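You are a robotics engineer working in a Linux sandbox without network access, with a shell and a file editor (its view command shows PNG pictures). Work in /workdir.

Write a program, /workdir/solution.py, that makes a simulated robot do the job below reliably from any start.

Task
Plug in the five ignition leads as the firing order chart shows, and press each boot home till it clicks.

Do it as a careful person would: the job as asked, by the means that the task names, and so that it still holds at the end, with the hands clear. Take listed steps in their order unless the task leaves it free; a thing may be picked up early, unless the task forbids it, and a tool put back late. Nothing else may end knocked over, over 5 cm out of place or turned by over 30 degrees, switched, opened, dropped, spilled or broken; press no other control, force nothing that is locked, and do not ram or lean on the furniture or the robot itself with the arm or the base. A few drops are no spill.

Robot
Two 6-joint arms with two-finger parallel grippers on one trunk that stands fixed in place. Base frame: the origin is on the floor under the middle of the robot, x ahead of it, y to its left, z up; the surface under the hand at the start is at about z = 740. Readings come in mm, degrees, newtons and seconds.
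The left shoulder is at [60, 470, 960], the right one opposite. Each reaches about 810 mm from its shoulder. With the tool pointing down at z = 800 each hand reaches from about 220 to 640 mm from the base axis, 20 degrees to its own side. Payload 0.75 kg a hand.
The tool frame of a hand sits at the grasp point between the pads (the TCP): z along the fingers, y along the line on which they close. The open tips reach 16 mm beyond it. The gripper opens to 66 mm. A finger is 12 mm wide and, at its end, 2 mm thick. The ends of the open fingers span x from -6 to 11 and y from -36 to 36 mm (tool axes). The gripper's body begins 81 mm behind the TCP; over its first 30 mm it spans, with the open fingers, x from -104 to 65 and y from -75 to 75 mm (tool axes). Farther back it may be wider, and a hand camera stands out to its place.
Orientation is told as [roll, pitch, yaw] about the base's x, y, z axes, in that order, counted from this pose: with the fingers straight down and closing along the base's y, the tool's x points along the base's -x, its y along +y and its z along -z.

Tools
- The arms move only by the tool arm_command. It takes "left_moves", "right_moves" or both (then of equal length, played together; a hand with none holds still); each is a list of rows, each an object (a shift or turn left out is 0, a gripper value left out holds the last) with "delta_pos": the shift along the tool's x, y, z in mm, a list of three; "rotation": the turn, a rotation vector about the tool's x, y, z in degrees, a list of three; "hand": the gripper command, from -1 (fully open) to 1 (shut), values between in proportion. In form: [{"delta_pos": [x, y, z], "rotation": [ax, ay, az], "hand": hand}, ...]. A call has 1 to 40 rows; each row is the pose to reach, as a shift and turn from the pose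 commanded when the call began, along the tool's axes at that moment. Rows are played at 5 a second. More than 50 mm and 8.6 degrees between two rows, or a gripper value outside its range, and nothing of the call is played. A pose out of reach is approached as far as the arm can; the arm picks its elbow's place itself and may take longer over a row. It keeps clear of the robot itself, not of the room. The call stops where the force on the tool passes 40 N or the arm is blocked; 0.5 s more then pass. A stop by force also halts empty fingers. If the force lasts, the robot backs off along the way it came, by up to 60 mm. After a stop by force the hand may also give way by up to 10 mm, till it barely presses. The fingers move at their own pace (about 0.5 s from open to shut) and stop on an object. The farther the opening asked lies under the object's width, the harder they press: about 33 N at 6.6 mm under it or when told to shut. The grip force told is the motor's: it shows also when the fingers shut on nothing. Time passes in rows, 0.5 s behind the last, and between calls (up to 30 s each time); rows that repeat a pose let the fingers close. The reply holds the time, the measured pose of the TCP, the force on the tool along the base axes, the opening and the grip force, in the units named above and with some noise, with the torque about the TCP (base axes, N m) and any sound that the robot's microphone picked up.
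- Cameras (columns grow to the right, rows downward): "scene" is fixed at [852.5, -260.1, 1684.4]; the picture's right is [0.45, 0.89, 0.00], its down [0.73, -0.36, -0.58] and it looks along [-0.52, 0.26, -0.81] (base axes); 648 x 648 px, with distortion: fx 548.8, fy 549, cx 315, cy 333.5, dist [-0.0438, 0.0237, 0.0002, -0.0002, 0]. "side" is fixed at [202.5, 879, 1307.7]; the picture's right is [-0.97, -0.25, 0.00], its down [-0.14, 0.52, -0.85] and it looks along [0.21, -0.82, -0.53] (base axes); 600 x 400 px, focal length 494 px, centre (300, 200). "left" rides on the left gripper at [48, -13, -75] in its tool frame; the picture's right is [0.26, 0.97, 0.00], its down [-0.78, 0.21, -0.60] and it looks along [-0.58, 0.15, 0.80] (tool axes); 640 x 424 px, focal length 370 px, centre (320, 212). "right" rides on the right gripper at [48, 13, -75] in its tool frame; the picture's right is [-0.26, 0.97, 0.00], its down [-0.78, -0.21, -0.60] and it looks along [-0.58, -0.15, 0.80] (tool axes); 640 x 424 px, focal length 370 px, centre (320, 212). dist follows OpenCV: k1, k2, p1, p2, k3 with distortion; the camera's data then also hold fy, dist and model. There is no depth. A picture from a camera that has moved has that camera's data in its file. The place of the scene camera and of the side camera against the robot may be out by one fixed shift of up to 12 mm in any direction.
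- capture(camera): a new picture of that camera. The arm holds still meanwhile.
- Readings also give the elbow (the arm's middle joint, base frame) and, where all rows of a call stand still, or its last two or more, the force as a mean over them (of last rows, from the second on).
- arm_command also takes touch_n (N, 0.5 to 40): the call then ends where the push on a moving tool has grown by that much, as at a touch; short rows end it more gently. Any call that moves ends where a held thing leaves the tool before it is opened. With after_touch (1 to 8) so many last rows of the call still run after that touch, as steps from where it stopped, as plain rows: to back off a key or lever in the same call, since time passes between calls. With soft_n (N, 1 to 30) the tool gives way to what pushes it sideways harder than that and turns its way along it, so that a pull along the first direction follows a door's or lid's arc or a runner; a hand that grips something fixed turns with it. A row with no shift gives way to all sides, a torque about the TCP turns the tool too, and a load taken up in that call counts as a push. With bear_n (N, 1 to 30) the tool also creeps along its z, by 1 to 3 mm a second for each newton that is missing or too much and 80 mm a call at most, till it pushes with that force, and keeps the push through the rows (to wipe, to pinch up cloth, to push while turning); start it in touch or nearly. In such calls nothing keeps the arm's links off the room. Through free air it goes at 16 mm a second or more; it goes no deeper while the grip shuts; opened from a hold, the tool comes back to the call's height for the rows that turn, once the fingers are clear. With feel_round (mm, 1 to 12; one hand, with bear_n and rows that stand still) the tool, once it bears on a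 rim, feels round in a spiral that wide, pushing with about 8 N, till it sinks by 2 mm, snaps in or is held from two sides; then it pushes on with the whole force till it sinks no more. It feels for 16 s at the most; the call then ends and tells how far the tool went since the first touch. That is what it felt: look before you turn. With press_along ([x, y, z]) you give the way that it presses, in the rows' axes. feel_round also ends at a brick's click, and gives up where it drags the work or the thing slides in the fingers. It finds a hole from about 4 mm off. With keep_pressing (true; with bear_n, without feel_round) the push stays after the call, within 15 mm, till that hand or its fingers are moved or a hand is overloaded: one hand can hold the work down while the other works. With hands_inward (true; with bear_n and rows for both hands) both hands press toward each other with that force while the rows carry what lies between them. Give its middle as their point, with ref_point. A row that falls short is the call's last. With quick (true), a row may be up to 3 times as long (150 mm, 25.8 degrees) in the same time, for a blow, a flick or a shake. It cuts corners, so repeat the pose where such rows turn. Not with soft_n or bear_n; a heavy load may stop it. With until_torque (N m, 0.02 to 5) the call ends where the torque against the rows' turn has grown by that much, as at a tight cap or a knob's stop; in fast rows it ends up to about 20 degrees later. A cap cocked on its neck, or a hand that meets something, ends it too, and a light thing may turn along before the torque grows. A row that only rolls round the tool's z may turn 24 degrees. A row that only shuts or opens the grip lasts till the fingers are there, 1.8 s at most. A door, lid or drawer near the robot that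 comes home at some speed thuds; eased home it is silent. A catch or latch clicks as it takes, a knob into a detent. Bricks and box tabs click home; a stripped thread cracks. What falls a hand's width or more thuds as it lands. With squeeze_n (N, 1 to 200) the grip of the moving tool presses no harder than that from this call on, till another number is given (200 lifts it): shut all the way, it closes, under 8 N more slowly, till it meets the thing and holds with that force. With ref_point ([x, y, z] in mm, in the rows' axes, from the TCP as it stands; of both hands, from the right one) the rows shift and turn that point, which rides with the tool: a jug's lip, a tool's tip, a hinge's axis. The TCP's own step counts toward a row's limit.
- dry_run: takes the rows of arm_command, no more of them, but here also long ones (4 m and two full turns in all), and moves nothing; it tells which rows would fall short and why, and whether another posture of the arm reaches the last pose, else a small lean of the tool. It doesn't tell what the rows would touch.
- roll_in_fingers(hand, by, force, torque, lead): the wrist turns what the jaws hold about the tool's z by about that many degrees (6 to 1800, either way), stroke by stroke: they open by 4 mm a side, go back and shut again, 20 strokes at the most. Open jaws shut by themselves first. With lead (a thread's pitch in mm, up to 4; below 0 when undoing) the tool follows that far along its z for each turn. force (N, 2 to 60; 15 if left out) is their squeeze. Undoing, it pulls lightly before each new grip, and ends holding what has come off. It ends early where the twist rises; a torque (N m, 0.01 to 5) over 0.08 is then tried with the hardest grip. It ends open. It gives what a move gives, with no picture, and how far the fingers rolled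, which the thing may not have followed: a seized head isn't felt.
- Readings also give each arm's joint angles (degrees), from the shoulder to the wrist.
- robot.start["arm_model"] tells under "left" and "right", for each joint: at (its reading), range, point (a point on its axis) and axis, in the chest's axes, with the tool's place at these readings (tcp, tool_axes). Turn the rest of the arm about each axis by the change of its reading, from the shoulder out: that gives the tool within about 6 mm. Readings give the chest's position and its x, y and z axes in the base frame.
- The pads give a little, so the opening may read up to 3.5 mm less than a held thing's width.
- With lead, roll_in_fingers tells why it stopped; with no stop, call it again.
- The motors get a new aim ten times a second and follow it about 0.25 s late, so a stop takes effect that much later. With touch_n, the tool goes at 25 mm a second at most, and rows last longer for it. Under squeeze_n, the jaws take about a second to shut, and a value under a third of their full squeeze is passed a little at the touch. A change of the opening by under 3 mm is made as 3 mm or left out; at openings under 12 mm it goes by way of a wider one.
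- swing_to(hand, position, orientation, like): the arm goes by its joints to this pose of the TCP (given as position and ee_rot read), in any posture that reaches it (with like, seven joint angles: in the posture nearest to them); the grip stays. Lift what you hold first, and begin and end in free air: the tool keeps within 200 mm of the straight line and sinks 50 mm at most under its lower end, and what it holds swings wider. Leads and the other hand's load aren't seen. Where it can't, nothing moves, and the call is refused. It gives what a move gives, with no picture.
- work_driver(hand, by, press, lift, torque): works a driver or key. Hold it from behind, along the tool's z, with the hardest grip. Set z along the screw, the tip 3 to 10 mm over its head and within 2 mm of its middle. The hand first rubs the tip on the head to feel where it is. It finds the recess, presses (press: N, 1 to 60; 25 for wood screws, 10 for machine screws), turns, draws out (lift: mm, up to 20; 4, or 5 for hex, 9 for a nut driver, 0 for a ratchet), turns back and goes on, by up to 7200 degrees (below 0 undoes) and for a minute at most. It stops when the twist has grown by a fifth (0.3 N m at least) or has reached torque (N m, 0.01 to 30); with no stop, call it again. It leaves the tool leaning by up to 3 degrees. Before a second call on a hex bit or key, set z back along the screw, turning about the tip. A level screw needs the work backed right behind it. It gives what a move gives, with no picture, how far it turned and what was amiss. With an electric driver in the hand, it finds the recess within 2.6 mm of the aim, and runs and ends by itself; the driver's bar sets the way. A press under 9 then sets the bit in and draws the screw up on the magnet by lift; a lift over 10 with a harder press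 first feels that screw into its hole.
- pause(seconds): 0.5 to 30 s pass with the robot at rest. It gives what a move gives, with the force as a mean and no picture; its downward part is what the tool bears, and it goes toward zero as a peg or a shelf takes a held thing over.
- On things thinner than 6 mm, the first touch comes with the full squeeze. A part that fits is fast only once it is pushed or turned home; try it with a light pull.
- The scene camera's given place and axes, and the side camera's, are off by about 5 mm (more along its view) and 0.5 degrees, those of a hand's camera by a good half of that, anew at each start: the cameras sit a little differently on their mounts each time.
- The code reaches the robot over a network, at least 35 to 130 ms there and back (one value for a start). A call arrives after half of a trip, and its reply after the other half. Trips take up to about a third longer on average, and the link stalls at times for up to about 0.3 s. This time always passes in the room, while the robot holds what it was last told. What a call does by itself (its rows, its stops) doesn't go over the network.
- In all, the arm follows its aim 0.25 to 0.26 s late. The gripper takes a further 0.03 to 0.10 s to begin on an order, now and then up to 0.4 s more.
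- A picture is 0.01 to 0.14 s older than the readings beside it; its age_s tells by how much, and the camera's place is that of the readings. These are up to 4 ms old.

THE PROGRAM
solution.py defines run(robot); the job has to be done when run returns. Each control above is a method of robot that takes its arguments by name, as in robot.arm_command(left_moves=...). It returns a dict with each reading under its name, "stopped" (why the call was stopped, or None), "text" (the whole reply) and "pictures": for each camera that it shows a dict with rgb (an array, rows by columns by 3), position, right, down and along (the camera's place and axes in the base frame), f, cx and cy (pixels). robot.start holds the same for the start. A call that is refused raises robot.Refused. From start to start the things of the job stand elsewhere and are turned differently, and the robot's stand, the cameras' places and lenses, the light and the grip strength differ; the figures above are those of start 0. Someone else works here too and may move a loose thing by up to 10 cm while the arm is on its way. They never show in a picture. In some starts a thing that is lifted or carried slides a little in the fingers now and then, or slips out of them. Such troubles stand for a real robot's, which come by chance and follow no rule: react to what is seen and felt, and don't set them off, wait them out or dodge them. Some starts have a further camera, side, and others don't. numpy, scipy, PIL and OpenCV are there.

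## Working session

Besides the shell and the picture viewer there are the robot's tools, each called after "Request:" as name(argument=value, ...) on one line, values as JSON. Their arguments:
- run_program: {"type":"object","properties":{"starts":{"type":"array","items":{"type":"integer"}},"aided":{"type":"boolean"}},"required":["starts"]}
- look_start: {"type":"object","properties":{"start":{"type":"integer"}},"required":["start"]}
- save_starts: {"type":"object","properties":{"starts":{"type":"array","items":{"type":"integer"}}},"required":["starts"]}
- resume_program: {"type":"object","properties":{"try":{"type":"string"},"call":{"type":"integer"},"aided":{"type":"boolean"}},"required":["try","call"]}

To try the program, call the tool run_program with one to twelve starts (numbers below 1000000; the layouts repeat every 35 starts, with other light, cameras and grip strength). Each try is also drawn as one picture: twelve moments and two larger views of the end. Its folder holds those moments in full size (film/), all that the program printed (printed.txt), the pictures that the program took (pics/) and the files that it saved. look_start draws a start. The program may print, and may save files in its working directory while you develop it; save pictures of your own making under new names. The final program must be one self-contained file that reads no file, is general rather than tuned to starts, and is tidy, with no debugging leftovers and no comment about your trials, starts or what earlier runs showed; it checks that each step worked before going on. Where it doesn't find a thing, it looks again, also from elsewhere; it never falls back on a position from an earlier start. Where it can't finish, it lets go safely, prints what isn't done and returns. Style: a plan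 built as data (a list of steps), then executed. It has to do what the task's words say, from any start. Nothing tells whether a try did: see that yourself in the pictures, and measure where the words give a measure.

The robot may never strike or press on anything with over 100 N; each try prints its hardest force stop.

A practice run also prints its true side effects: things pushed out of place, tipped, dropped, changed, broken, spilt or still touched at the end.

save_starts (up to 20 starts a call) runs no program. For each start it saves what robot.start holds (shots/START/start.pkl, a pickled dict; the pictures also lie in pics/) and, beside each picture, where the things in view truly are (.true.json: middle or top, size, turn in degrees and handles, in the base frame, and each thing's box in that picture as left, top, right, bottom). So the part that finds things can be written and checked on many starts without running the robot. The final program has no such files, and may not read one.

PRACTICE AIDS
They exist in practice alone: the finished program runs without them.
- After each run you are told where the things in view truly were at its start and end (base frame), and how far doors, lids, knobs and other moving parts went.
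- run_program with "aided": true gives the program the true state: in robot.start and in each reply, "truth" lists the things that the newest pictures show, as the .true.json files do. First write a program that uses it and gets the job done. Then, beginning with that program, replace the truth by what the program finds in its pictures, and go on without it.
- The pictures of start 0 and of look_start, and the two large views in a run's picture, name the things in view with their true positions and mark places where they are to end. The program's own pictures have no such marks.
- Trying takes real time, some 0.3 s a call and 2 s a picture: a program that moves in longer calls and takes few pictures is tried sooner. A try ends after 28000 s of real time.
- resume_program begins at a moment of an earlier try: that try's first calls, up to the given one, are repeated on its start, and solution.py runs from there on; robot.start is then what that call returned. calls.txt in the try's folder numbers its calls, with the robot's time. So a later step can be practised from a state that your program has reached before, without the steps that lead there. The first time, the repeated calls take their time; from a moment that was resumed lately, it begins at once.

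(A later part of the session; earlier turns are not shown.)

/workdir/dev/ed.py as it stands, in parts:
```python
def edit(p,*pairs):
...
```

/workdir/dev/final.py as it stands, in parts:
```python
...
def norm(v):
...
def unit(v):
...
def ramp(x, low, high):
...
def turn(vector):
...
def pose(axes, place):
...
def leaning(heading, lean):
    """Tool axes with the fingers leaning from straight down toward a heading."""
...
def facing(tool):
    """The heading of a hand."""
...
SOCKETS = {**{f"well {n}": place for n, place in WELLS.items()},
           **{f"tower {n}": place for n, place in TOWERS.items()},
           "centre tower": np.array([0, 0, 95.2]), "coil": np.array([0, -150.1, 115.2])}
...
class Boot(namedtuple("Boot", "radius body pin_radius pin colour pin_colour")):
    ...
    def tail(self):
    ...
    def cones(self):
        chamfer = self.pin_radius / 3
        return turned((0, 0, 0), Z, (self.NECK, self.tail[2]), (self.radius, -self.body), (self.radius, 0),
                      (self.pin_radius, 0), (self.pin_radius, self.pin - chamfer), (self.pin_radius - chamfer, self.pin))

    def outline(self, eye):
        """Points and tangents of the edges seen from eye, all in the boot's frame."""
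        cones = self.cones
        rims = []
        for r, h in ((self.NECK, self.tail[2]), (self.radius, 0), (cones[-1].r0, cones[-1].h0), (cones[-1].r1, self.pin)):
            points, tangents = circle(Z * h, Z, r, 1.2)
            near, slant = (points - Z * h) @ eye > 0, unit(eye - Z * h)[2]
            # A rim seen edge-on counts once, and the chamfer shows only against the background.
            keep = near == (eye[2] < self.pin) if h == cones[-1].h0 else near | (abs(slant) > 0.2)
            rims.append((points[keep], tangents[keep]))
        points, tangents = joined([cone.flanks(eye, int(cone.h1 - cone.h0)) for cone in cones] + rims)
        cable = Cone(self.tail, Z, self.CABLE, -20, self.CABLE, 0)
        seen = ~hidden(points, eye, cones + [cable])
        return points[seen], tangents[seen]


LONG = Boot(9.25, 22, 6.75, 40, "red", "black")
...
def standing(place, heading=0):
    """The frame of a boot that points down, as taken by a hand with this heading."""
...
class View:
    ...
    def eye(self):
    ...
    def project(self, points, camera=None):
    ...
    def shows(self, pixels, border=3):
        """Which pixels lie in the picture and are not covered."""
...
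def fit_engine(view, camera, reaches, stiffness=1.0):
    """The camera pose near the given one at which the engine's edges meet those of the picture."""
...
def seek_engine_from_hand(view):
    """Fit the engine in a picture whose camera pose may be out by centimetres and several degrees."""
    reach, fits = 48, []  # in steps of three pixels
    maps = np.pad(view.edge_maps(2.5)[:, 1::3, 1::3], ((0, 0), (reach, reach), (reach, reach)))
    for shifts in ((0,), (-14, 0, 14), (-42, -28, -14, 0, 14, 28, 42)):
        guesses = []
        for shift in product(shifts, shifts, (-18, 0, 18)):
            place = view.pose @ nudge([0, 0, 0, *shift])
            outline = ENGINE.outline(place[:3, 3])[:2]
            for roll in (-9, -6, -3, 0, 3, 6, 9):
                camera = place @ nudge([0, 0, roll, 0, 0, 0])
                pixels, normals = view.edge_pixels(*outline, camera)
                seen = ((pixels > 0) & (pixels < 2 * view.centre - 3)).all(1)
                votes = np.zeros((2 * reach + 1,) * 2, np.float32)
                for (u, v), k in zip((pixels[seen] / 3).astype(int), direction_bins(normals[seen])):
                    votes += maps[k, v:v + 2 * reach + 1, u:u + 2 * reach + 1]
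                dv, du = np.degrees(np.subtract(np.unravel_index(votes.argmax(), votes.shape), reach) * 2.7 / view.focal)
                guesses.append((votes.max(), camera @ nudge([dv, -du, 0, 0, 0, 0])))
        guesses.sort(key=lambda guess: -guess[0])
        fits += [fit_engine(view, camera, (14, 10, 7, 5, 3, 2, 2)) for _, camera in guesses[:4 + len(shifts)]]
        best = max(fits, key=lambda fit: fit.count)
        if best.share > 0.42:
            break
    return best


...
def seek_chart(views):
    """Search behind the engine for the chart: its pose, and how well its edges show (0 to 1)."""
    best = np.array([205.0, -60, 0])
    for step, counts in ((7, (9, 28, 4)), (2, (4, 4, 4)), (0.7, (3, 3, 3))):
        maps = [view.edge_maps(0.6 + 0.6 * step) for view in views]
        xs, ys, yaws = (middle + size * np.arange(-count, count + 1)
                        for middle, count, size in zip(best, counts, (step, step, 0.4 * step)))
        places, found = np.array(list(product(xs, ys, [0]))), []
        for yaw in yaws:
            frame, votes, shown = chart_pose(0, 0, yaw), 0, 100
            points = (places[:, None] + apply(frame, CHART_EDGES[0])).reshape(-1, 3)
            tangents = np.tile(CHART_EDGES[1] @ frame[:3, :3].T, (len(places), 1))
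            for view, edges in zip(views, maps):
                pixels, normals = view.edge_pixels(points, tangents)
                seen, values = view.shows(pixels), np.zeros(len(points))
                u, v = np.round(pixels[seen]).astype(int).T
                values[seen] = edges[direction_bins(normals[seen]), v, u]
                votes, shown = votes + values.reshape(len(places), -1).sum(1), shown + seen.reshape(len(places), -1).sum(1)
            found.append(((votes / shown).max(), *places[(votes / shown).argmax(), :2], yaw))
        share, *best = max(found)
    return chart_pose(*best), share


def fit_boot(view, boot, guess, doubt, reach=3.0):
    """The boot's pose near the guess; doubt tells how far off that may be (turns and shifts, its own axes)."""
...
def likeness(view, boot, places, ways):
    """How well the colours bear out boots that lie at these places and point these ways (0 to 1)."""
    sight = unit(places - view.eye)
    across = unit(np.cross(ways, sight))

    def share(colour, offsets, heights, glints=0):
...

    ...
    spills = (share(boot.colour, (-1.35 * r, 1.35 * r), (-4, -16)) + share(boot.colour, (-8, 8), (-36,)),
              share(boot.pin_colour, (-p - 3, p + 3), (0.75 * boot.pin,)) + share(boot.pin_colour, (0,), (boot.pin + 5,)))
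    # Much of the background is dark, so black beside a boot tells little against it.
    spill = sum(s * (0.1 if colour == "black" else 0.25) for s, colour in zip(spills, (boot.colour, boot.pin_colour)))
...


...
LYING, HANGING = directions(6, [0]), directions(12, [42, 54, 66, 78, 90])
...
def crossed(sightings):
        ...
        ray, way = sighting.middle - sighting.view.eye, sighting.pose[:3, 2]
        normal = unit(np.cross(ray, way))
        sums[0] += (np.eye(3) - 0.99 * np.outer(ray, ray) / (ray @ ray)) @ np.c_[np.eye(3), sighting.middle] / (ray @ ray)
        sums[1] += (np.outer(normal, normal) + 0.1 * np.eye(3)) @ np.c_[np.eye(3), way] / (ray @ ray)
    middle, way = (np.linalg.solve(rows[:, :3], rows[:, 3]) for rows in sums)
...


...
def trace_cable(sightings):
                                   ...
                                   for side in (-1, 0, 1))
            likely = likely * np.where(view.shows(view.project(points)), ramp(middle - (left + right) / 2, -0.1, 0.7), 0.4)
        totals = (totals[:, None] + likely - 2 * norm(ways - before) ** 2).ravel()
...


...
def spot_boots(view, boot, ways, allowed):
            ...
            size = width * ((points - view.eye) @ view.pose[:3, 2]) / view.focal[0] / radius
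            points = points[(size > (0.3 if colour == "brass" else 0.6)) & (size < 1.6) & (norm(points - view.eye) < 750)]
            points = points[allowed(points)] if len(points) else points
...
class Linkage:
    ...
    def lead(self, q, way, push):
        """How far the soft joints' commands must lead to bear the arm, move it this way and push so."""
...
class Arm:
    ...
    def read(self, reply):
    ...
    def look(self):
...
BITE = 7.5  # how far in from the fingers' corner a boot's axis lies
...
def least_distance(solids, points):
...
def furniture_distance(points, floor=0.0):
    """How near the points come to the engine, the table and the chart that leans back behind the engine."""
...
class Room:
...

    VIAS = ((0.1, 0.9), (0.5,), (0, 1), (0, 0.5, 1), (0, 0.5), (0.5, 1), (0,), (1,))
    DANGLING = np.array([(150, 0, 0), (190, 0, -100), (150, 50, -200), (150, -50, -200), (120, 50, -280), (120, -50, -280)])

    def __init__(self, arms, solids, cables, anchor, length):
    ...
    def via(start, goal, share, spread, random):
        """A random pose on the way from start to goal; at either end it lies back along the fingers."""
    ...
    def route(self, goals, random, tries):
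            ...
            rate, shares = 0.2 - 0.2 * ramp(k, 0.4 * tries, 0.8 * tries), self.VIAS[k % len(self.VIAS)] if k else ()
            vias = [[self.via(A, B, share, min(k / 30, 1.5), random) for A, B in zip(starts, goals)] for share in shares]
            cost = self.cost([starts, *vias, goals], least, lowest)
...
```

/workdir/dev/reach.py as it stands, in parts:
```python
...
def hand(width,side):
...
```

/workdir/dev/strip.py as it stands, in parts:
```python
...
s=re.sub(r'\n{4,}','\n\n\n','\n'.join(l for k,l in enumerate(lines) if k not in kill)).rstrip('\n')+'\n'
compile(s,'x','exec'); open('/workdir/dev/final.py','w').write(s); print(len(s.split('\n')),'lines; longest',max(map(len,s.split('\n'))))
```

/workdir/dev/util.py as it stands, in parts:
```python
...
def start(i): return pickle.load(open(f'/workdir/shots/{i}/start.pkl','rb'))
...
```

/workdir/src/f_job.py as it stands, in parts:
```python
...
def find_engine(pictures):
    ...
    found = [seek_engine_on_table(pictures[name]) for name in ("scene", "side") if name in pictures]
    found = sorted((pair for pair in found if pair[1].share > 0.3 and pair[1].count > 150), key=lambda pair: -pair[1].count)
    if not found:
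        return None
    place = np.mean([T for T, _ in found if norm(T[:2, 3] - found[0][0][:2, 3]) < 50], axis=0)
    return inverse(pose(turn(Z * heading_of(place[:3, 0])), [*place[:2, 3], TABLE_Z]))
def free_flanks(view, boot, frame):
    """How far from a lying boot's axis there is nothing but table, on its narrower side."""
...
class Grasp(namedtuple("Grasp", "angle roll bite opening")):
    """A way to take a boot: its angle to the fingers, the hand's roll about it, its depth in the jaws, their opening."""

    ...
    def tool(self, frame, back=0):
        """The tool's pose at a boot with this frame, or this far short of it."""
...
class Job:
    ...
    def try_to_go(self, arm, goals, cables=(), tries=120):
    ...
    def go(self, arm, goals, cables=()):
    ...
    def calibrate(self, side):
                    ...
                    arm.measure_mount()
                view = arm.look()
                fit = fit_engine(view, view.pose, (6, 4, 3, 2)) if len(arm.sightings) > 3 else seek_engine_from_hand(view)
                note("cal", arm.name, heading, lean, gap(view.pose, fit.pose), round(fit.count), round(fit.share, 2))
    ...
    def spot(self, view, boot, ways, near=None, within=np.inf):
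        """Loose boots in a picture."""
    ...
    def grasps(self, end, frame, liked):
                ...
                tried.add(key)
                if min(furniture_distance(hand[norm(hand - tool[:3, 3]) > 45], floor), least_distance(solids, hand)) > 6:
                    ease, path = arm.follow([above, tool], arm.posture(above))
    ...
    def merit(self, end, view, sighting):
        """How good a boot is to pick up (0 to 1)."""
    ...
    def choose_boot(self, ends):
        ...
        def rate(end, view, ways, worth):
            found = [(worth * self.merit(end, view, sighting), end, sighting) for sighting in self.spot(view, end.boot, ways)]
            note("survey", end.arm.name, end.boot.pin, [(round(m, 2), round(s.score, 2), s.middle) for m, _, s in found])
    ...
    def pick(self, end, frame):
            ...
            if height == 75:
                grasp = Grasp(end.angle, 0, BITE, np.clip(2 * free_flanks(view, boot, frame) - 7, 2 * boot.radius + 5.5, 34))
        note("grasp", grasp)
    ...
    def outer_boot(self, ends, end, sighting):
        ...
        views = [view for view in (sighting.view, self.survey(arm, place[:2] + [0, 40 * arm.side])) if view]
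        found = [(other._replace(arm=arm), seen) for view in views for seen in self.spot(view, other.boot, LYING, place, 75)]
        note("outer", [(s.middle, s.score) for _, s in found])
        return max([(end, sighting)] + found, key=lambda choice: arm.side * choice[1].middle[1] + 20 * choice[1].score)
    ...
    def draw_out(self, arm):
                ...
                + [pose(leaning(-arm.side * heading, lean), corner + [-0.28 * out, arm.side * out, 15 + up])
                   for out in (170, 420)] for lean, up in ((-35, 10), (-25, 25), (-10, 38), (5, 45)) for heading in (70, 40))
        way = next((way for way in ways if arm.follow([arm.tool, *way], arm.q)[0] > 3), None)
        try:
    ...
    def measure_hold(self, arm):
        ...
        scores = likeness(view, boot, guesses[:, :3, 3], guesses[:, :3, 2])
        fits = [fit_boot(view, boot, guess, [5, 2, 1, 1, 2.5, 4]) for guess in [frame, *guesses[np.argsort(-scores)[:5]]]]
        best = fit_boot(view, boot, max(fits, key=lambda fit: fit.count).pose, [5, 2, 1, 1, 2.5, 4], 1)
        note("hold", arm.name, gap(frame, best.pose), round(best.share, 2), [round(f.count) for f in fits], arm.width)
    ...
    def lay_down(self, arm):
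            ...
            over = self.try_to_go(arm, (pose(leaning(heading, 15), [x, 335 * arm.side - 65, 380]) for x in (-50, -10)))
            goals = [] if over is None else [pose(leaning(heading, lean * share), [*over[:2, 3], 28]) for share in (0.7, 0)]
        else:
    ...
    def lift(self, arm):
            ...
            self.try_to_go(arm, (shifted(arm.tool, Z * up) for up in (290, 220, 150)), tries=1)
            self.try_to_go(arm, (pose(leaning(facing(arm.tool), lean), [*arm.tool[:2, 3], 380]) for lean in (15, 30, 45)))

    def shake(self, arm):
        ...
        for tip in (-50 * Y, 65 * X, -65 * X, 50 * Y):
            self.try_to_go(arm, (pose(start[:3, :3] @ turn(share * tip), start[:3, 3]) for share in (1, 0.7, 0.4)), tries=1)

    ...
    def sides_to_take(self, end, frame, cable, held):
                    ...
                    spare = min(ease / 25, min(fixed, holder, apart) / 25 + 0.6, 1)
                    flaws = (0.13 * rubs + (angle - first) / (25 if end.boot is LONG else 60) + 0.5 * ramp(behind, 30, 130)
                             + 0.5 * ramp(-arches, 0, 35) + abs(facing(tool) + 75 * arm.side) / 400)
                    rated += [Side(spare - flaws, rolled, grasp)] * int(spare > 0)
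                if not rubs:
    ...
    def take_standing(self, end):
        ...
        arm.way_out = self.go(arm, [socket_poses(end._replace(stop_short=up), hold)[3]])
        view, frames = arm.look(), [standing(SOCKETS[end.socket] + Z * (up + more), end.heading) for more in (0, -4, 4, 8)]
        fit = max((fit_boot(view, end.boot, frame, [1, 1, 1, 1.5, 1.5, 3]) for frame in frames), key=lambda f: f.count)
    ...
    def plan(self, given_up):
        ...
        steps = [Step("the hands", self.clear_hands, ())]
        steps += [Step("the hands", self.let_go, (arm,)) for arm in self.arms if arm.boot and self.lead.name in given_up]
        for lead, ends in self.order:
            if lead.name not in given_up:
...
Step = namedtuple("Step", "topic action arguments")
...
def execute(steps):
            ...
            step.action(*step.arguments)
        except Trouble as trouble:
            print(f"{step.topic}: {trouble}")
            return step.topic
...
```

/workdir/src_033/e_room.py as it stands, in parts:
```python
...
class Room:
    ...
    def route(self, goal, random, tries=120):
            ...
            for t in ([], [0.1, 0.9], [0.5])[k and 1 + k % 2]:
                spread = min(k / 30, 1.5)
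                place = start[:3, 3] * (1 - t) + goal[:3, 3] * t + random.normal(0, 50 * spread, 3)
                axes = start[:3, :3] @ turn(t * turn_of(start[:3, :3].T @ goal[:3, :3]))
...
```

```bash
cd /workdir && cp -r src src_057 && cd dev && cat > /tmp/tidy.py <<'EOF'
import sys; sys.path.insert(0,'/workdir/dev')
from ed import edit
edit('b_shapes.py',
('''                      (self.pin_radius, 0), (self.pin_radius, self.pin - chamfer), (self.pin_radius - chamfer, self.pin))''',
'''                      (self.pin_radius, 0), (self.pin_radius, self.pin - chamfer),
                      (self.pin_radius - chamfer, self.pin))'''),
('''        cones = self.cones
        rims = []
        for r, h in ((self.NECK, self.tail[2]), (self.radius, 0), (cones[-1].r0, cones[-1].h0), (cones[-1].r1, self.pin)):''',
'''        cones, chamfer, rims = self.cones, self.cones[-1], []
        for r, h in ((self.NECK, self.tail[2]), (self.radius, 0), (chamfer.r0, chamfer.h0), (chamfer.r1, self.pin)):'''),
('if h == cones[-1].h0 else','if h == chamfer.h0 else'))
edit('c_view.py',
('''                dv, du = np.degrees(np.subtract(np.unravel_index(votes.argmax(), votes.shape), reach) * 2.7 / view.focal)''',
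'''                peak = np.subtract(np.unravel_index(votes.argmax(), votes.shape), reach)
                dv, du = np.degrees(peak * 2.7 / view.focal)'''),
('''                votes, shown = votes + values.reshape(len(places), -1).sum(1), shown + seen.reshape(len(places), -1).sum(1)''',
'''                votes = votes + values.reshape(len(places), -1).sum(1)
                shown = shown + seen.reshape(len(places), -1).sum(1)'''),
('''              share(boot.pin_colour, (-p - 3, p + 3), (0.75 * boot.pin,)) + share(boot.pin_colour, (0,), (boot.pin + 5,)))''',
'''              share(boot.pin_colour, (-p - 3, p + 3), (0.75 * boot.pin,))
              + share(boot.pin_colour, (0,), (boot.pin + 5,)))'''),
('''        normal = unit(np.cross(ray, way))
        sums[0] += (np.eye(3) - 0.99 * np.outer(ray, ray) / (ray @ ray)) @ np.c_[np.eye(3), sighting.middle] / (ray @ ray)
        sums[1] += (np.outer(normal, normal) + 0.1 * np.eye(3)) @ np.c_[np.eye(3), way] / (ray @ ray)''',
'''        normal, weight = unit(np.cross(ray, way)), 1 / (ray @ ray)
        sums[0] += weight * (np.eye(3) - 0.99 * weight * np.outer(ray, ray)) @ np.c_[np.eye(3), sighting.middle]
        sums[1] += weight * (np.outer(normal, normal) + 0.1 * np.eye(3)) @ np.c_[np.eye(3), way]'''),
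('''            likely = likely * np.where(view.shows(view.project(points)), ramp(middle - (left + right) / 2, -0.1, 0.7), 0.4)''',
'''            ridge = ramp(middle - (left + right) / 2, -0.1, 0.7)
            likely = likely * np.where(view.shows(view.project(points)), ridge, 0.4)'''),
('''            points = points[(size > (0.3 if colour == "brass" else 0.6)) & (size < 1.6) & (norm(points - view.eye) < 750)]''',
'''            smallest = 0.3 if colour == "brass" else 0.6
            points = points[(size > smallest) & (size < 1.6) & (norm(points - view.eye) < 750)]'''))
edit('e_room.py',
('''    DANGLING = np.array([(150, 0, 0), (190, 0, -100), (150, 50, -200), (150, -50, -200), (120, 50, -280), (120, -50, -280)])''',
'''    DANGLING = np.array([(150, 0, 0), (190, 0, -100), (150, 50, -200), (150, -50, -200),
                         (120, 50, -280), (120, -50, -280)])'''),
('''            vias = [[self.via(A, B, share, min(k / 30, 1.5), random) for A, B in zip(starts, goals)] for share in shares]''',
'''            spread = min(k / 30, 1.5)
            vias = [[self.via(A, B, share, spread, random) for A, B in zip(starts, goals)] for share in shares]'''))
edit('f_job.py',
('''    found = sorted((pair for pair in found if pair[1].share > 0.3 and pair[1].count > 150), key=lambda pair: -pair[1].count)
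    if not found:
        return None
    place = np.mean([T for T, _ in found if norm(T[:2, 3] - found[0][0][:2, 3]) < 50], axis=0)''',
'''    found = [T for T, fit in sorted(found, key=lambda pair: -pair[1].count) if fit.share > 0.3 and fit.count > 150]
    if not found:
        return None
    place = np.mean([T for T in found if norm(T[:2, 3] - found[0][:2, 3]) < 50], axis=0)'''),
('''"""A way to take a boot: its angle to the fingers, the hand's roll about it, its depth in the jaws, their opening."""''',
'''"""A way to take a boot: its angle to the fingers, the hand's roll about it, how deep and wide the jaws go."""'''),
('''                fit = fit_engine(view, view.pose, (6, 4, 3, 2)) if len(arm.sightings) > 3 else seek_engine_from_hand(view)''',
'''                known = len(arm.sightings) > 3
                fit = fit_engine(view, view.pose, (6, 4, 3, 2)) if known else seek_engine_from_hand(view)'''),
('''                if min(furniture_distance(hand[norm(hand - tool[:3, 3]) > 45], floor), least_distance(solids, hand)) > 6:''',
'''                body = hand[norm(hand - tool[:3, 3]) > 45]
                if min(furniture_distance(body, floor), least_distance(solids, hand)) > 6:'''),
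('''            found = [(worth * self.merit(end, view, sighting), end, sighting) for sighting in self.spot(view, end.boot, ways)]''',
'''            found = [(worth * self.merit(end, view, seen), end, seen) for seen in self.spot(view, end.boot, ways)]'''),
('''                grasp = Grasp(end.angle, 0, BITE, np.clip(2 * free_flanks(view, boot, frame) - 7, 2 * boot.radius + 5.5, 34))''',
'''                opening = np.clip(2 * free_flanks(view, boot, frame) - 7, 2 * boot.radius + 5.5, 34)
                grasp = Grasp(end.angle, 0, BITE, opening)'''),
('''        found = [(other._replace(arm=arm), seen) for view in views for seen in self.spot(view, other.boot, LYING, place, 75)]''',
'''        found = [(other._replace(arm=arm), seen)
                 for view in views for seen in self.spot(view, other.boot, LYING, place, 75)]'''),
('''                   for out in (170, 420)] for lean, up in ((-35, 10), (-25, 25), (-10, 38), (5, 45)) for heading in (70, 40))''',
'''                   for out in (170, 420)]
                for lean, up in ((-35, 10), (-25, 25), (-10, 38), (5, 45)) for heading in (70, 40))'''),
('''        fits = [fit_boot(view, boot, guess, [5, 2, 1, 1, 2.5, 4]) for guess in [frame, *guesses[np.argsort(-scores)[:5]]]]
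        best = fit_boot(view, boot, max(fits, key=lambda fit: fit.count).pose, [5, 2, 1, 1, 2.5, 4], 1)''',
'''        doubt = [5, 2, 1, 1, 2.5, 4]
        fits = [fit_boot(view, boot, guess, doubt) for guess in [frame, *guesses[np.argsort(-scores)[:5]]]]
        best = fit_boot(view, boot, max(fits, key=lambda fit: fit.count).pose, doubt, 1)'''),
('''            goals = [] if over is None else [pose(leaning(heading, lean * share), [*over[:2, 3], 28]) for share in (0.7, 0)]''',
'''            goals = [pose(leaning(heading, lean * share), [*over[:2, 3], 28]) for share in (0.7, 0) if over is not None]'''),
('''            self.try_to_go(arm, (pose(leaning(facing(arm.tool), lean), [*arm.tool[:2, 3], 380]) for lean in (15, 30, 45)))''',
'''            heading, place = facing(arm.tool), [*arm.tool[:2, 3], 380]
            self.try_to_go(arm, (pose(leaning(heading, lean), place) for lean in (15, 30, 45)))'''),
('''            self.try_to_go(arm, (pose(start[:3, :3] @ turn(share * tip), start[:3, 3]) for share in (1, 0.7, 0.4)), tries=1)''',
'''            self.try_to_go(arm, (start @ pose(turn(share * tip), 0) for share in (1, 0.7, 0.4)), tries=1)'''),
('''                    flaws = (0.13 * rubs + (angle - first) / (25 if end.boot is LONG else 60) + 0.5 * ramp(behind, 30, 130)
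                             + 0.5 * ramp(-arches, 0, 35) + abs(facing(tool) + 75 * arm.side) / 400)''',
'''                    flaws = (0.13 * rubs + (angle - first) / (25 if end.boot is LONG else 60)
                             + 0.5 * ramp(behind, 30, 130) + 0.5 * ramp(-arches, 0, 35)
                             + abs(facing(tool) + 75 * arm.side) / 400)'''),
('''        view, frames = arm.look(), [standing(SOCKETS[end.socket] + Z * (up + more), end.heading) for more in (0, -4, 4, 8)]''',
'''        view = arm.look()
        frames = [standing(SOCKETS[end.socket] + Z * (up + more), end.heading) for more in (0, -4, 4, 8)]'''),
('''        steps += [Step("the hands", self.let_go, (arm,)) for arm in self.arms if arm.boot and self.lead.name in given_up]''',
'''        steps += [Step("the hands", self.let_go, (arm,))
                  for arm in self.arms if arm.boot and self.lead.name in given_up]'''),
('''        except Trouble as trouble:
            print(f"{step.topic}: {trouble}")''',
'''        except (Trouble, np.linalg.LinAlgError) as trouble:
            print(f"{step.topic}: {trouble}")'''))
EOF
python3 /tmp/tidy.py && cd .. && sh dev/build.sh && python3 dev/strip.py && awk 'length>120 {print FNR": "length}' dev/final.py; cat dev/dv.py
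```

```text
2050 lines; longest 120
"""Development helpers: logs, saved views and saved states."""
import sol, rec, pickle, copy, time, traceback, io, sys, os, re
from sol import *
LOG={'n':0,'base':0}
def fmt(x):
    return re.sub(r'np\.float(?:64|32)\(([^)]*)\)',r'\1',re.sub(r'array\((\[[^)]*\])\)',r'\1',re.sub(r'(\d\.\d\d)\d+',r'\1',re.sub(r' +',' ',str(x)))))
def instrument(robot,base=0):
    out=sys.stdout; rec.tolog(); r=rec.Rec(robot); r.n=base; f=open('V.pk','wb'); look=Arm.look; LOG['r']=r; LOG['out']=out
    def look2(a):
        v=look(a); pickle.dump((LOG['n'],a.name,v.rgb,v.pose,a.tool,a.width,a.hold if a.boot else None,a.boot and tuple(a.boot),a.tan,v.focal,v.centre),f); f.flush()
        print(f'v{LOG["n"]}@{r.n}',end=' '); LOG['n']+=1; return v
    Arm.look=look2
    def note(*w):
        if w[0]=='==':
            if r.last.get('time',0)>1900 and w[2]=='clear_hands': raise Cap
            w+=(f'call {r.n} t={r.last.get("time",0):.0f} cpu={time.process_time():.0f}',)
            if LOG.get('job') and LOG['job'].arms: save(f's{r.n}',LOG['job'],quiet=True)
        print(*[fmt(x) for x in w])
    sol.note=note
    init=Job.__init__
    def init2(s,robot): init(s,robot); LOG['job']=s
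    Job.__init__=init2
    return r
class P(pickle.Pickler):
    def persistent_id(s,o): return 'robot' if isinstance(o,rec.Rec) else None
def save(name,*things,quiet=False):
    os.makedirs('st',exist_ok=True)
    with open('st/'+name+'.st','wb') as f: P(f).dump(things)
    if not quiet: print('saved',name,'call',LOG['r'].n)
def load(path,robot=None):
    class U(pickle.Unpickler):
        def persistent_load(s,i): return robot
    out=U(open(path,'rb')).load(); LOG['job']=out[0]; return out
def views(d):
    out=[]
    with open(d+'/V.pk','rb') as f:
        while True:
            try: out.append(pickle.load(f))
            except Exception: return out
def truth(r,tag=''):
    t=r.capture(camera='scene').get('truth') or []
    print(tag,[(x['name'].split()[0][0]+x['name'].split()[1][0],x['centre'],x.get('tilt')) for x in t if 'boot' in x['name']])
class Cap(BaseException): pass
def full(robot):
    robot=instrument(robot)
    try: sol.run(robot)
    except Cap: print('capped: time')
    except Exception: traceback.print_exc(file=sys.stdout); save('crash',LOG['job'])
def resume(robot,run,call):
    """Go on from a saved step."""
    robot=instrument(robot,call); job,=load(f'/workdir/runs/{run}/st/s{call}.st',robot)
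    prep=sol.Job; sol.Job=lambda robot: job; ex=sol.execute
    sol.execute=lambda steps: None if steps[0].topic in('the engine','the left arm','the right arm') or (steps[0].topic=='the order' and job.order) else (setattr(sol,'Job',prep),ex(steps))[1]
    try: sol.run(robot)
    except Exception: traceback.print_exc(file=sys.stdout); sol.Job=prep; save('crash',job)
```

```bash
cd /workdir/dev && python3 - <<'EOF'
from ed import edit
edit('f_job.py',('except (Trouble, np.linalg.LinAlgError) as trouble:','except (Trouble, ValueError, LookupError) as trouble:'))
EOF
cd .. && sh dev/build.sh && python3 dev/strip.py && python3 - <<'EOF'
import ast,collections,re
s=open('/workdir/dev/final.py').read(); t=ast.parse(s)
loads=collections.Counter(); stores=collections.Counter()
for n in ast.walk(t):
    if isinstance(n,ast.Name): (loads if isinstance(n.ctx,ast.Load) else stores)[n.id]+=1
    elif isinstance(n,ast.Attribute): (loads if isinstance(n.ctx,ast.Load) else stores)[n.attr]+=1
    elif isinstance(n,(ast.FunctionDef,ast.ClassDef)): stores[n.name]+=1
    elif isinstance(n,ast.alias): stores[(n.asname or n.name).split('.')[0]]+=1
    elif isinstance(n,ast.arg): stores[n.arg]+=1
print('never loaded:',[k for k in stores if not loads[k]])
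# per function unused locals
for f in ast.walk(t):
    if isinstance(f,ast.FunctionDef):
        L={n.id for n in ast.walk(f) if isinstance(n,ast.Name) and isinstance(n.ctx,ast.Load)}
        S={n.id for n in ast.walk(f) if isinstance(n,ast.Name) and isinstance(n.ctx,ast.Store)}|{a.arg for a in f.args.args}
        u=[k for k in S-L if k not in('_','self')]
        if u: print(f.name,u)
print([l for l in s.split('\n') if '#' in l])
EOF
cp dev/devsol.py solution.py; cat dev/summ.py
```

```text
2050 lines; longest 120
never loaded: ['run', '__init__', '_']
['# ------------------------------------------------------------------ geometry', '# -------------------------------------------------------------------- shapes', '# ---------------------------------------------------------------- the engine', '# As on the chart, the towers follow the firing order clockwise from the yellow one.', "# The chart's frame sits in the middle of its board's lower edge, with z up the board and x into it.", '# ----------------------------------------------------------------- the boots', '            # A rim seen edge-on counts once, and the chamfer shows only against the background.', '# ------------------------------------------------------------------ pictures', '        # brightness, redness, yellowness', '    reach, fits = 48, []  # in steps of three pixels', '    # Much of the background is dark, so black beside a boot tells little against it.', '        # Of the paths that end alike, only the best is followed further.', '                # One picture tells little about the slant along the line of sight, so keep a guess for each.', '# ---------------------------------------------------------------------- arms', "NO_PUSH = (np.zeros(3), np.zeros(3))  # a point and a force in the tool's frame",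 "# One finger as seen in the tool's frame, with its pad at y = 0.", 'SLAB = Box((-260, -600, 770), (180, 600, 830))  # carries the arms and may overhang the table; in the base frame', '    MASSES = np.array([0, 0.8, 0.32, 0.41, 0.12, 0.62])  # kg', '    GIVE = np.array([0.4, 0.15, 0.17, 0.65, 0.47, 1.0])  # degrees per N m', '    FRICTION = np.array([0.29, 0.1, 0.45, 0.13, 0.13, 0.3])  # degrees', "    # How far off the joint readings, the camera's mount and the base may be.", '    # What the readings tell', '    # Looking', '    # Moving', '        # A nearly straight wrist has to turn far for a small step, and takes more rows for that.', '# --------------------------------------------------------------- finding ways', '# A short boot goes in first, since it is the easier one to draw out again.', '# One end of a lead: the hand that plugs it in, with what heading and at what angle to the fingers.', '# A hand that holds its boot askew may have to stop short of home and take it anew.', 'RELEASE = 28  # the opening with which a hand leaves a plugged boot', 'FIRM = 7  # how deep a boot has to be in its socket to stand by itself', "BITE = 7.5  # how far in from the fingers' corner a boot's axis lies", 'ANGLES = {LONG.pin: (49, 52), SHORT.pin: (55, 60)}  # between the fingers and a boot, by the length of its pin', '# -------------------------------------------------------------------- the job', "# heading (toward the arm's own side), lean, camera distance", '# Where the cameras look for loose boots: beside the engine, in front of it and farther out.', '# About where the other boot hangs when this one is held: ahead of, left of and above the hand.', '# Views of a hanging boot: heading (toward the other hand), lean, distance, how far off the boot may be.', '    # Getting about',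 '    # Getting ready', '    # Picking a lead up', '    # Freeing a lead from under the chart', '                if self.draws < 3:  # a cable that merely touches the board is clear of it after a short tug', '    # Taking the other end', "                # The gripper's body would push a cable aside that bows toward it.", '                    behind = (tool - held)[:3, 3] @ turn(Z * facing(tool)) @ X  # how far the holder stands behind', "            # The gripper's motor has met the cable and pushes the boot away.", '    # Plugging in', '        steepest = 77 if arm.other.boot else 180  # a boot that the other hand can hold up again is not kept askew', '    # The plan', 'PATIENCE = 12  # how often one topic may go wrong']
"""Summary of a batch's logs."""
import sys,glob,re,itertools
for d in sorted(glob.glob('/workdir/runs/'+sys.argv[1]+'_start*')):
    L=open(d+'/log.txt').read().split('\n'); ev=[(k+1,re.sub(r'; the commanded.*|\): the','',l)[:110].strip()) for k,l in enumerate(L) if re.match(r"[a-z][a-z 0-9]*: |Traceback|.*Error|Not plugged|All five|.*'(thud|pop|crack)",l)]
    print('---',d.split('start')[-1],[l for l in L if l.startswith('==')][-1].split('call')[-1])
    for t,g in [(t,list(g)) for t,g in itertools.groupby(ev,key=lambda e:e[1])][:int(sys.argv[2]) if len(sys.argv)>2 else 12]:
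        g=list(g); print('  ',g[0][0],t,f'x{len(g)}' if len(g)>1 else '')
```

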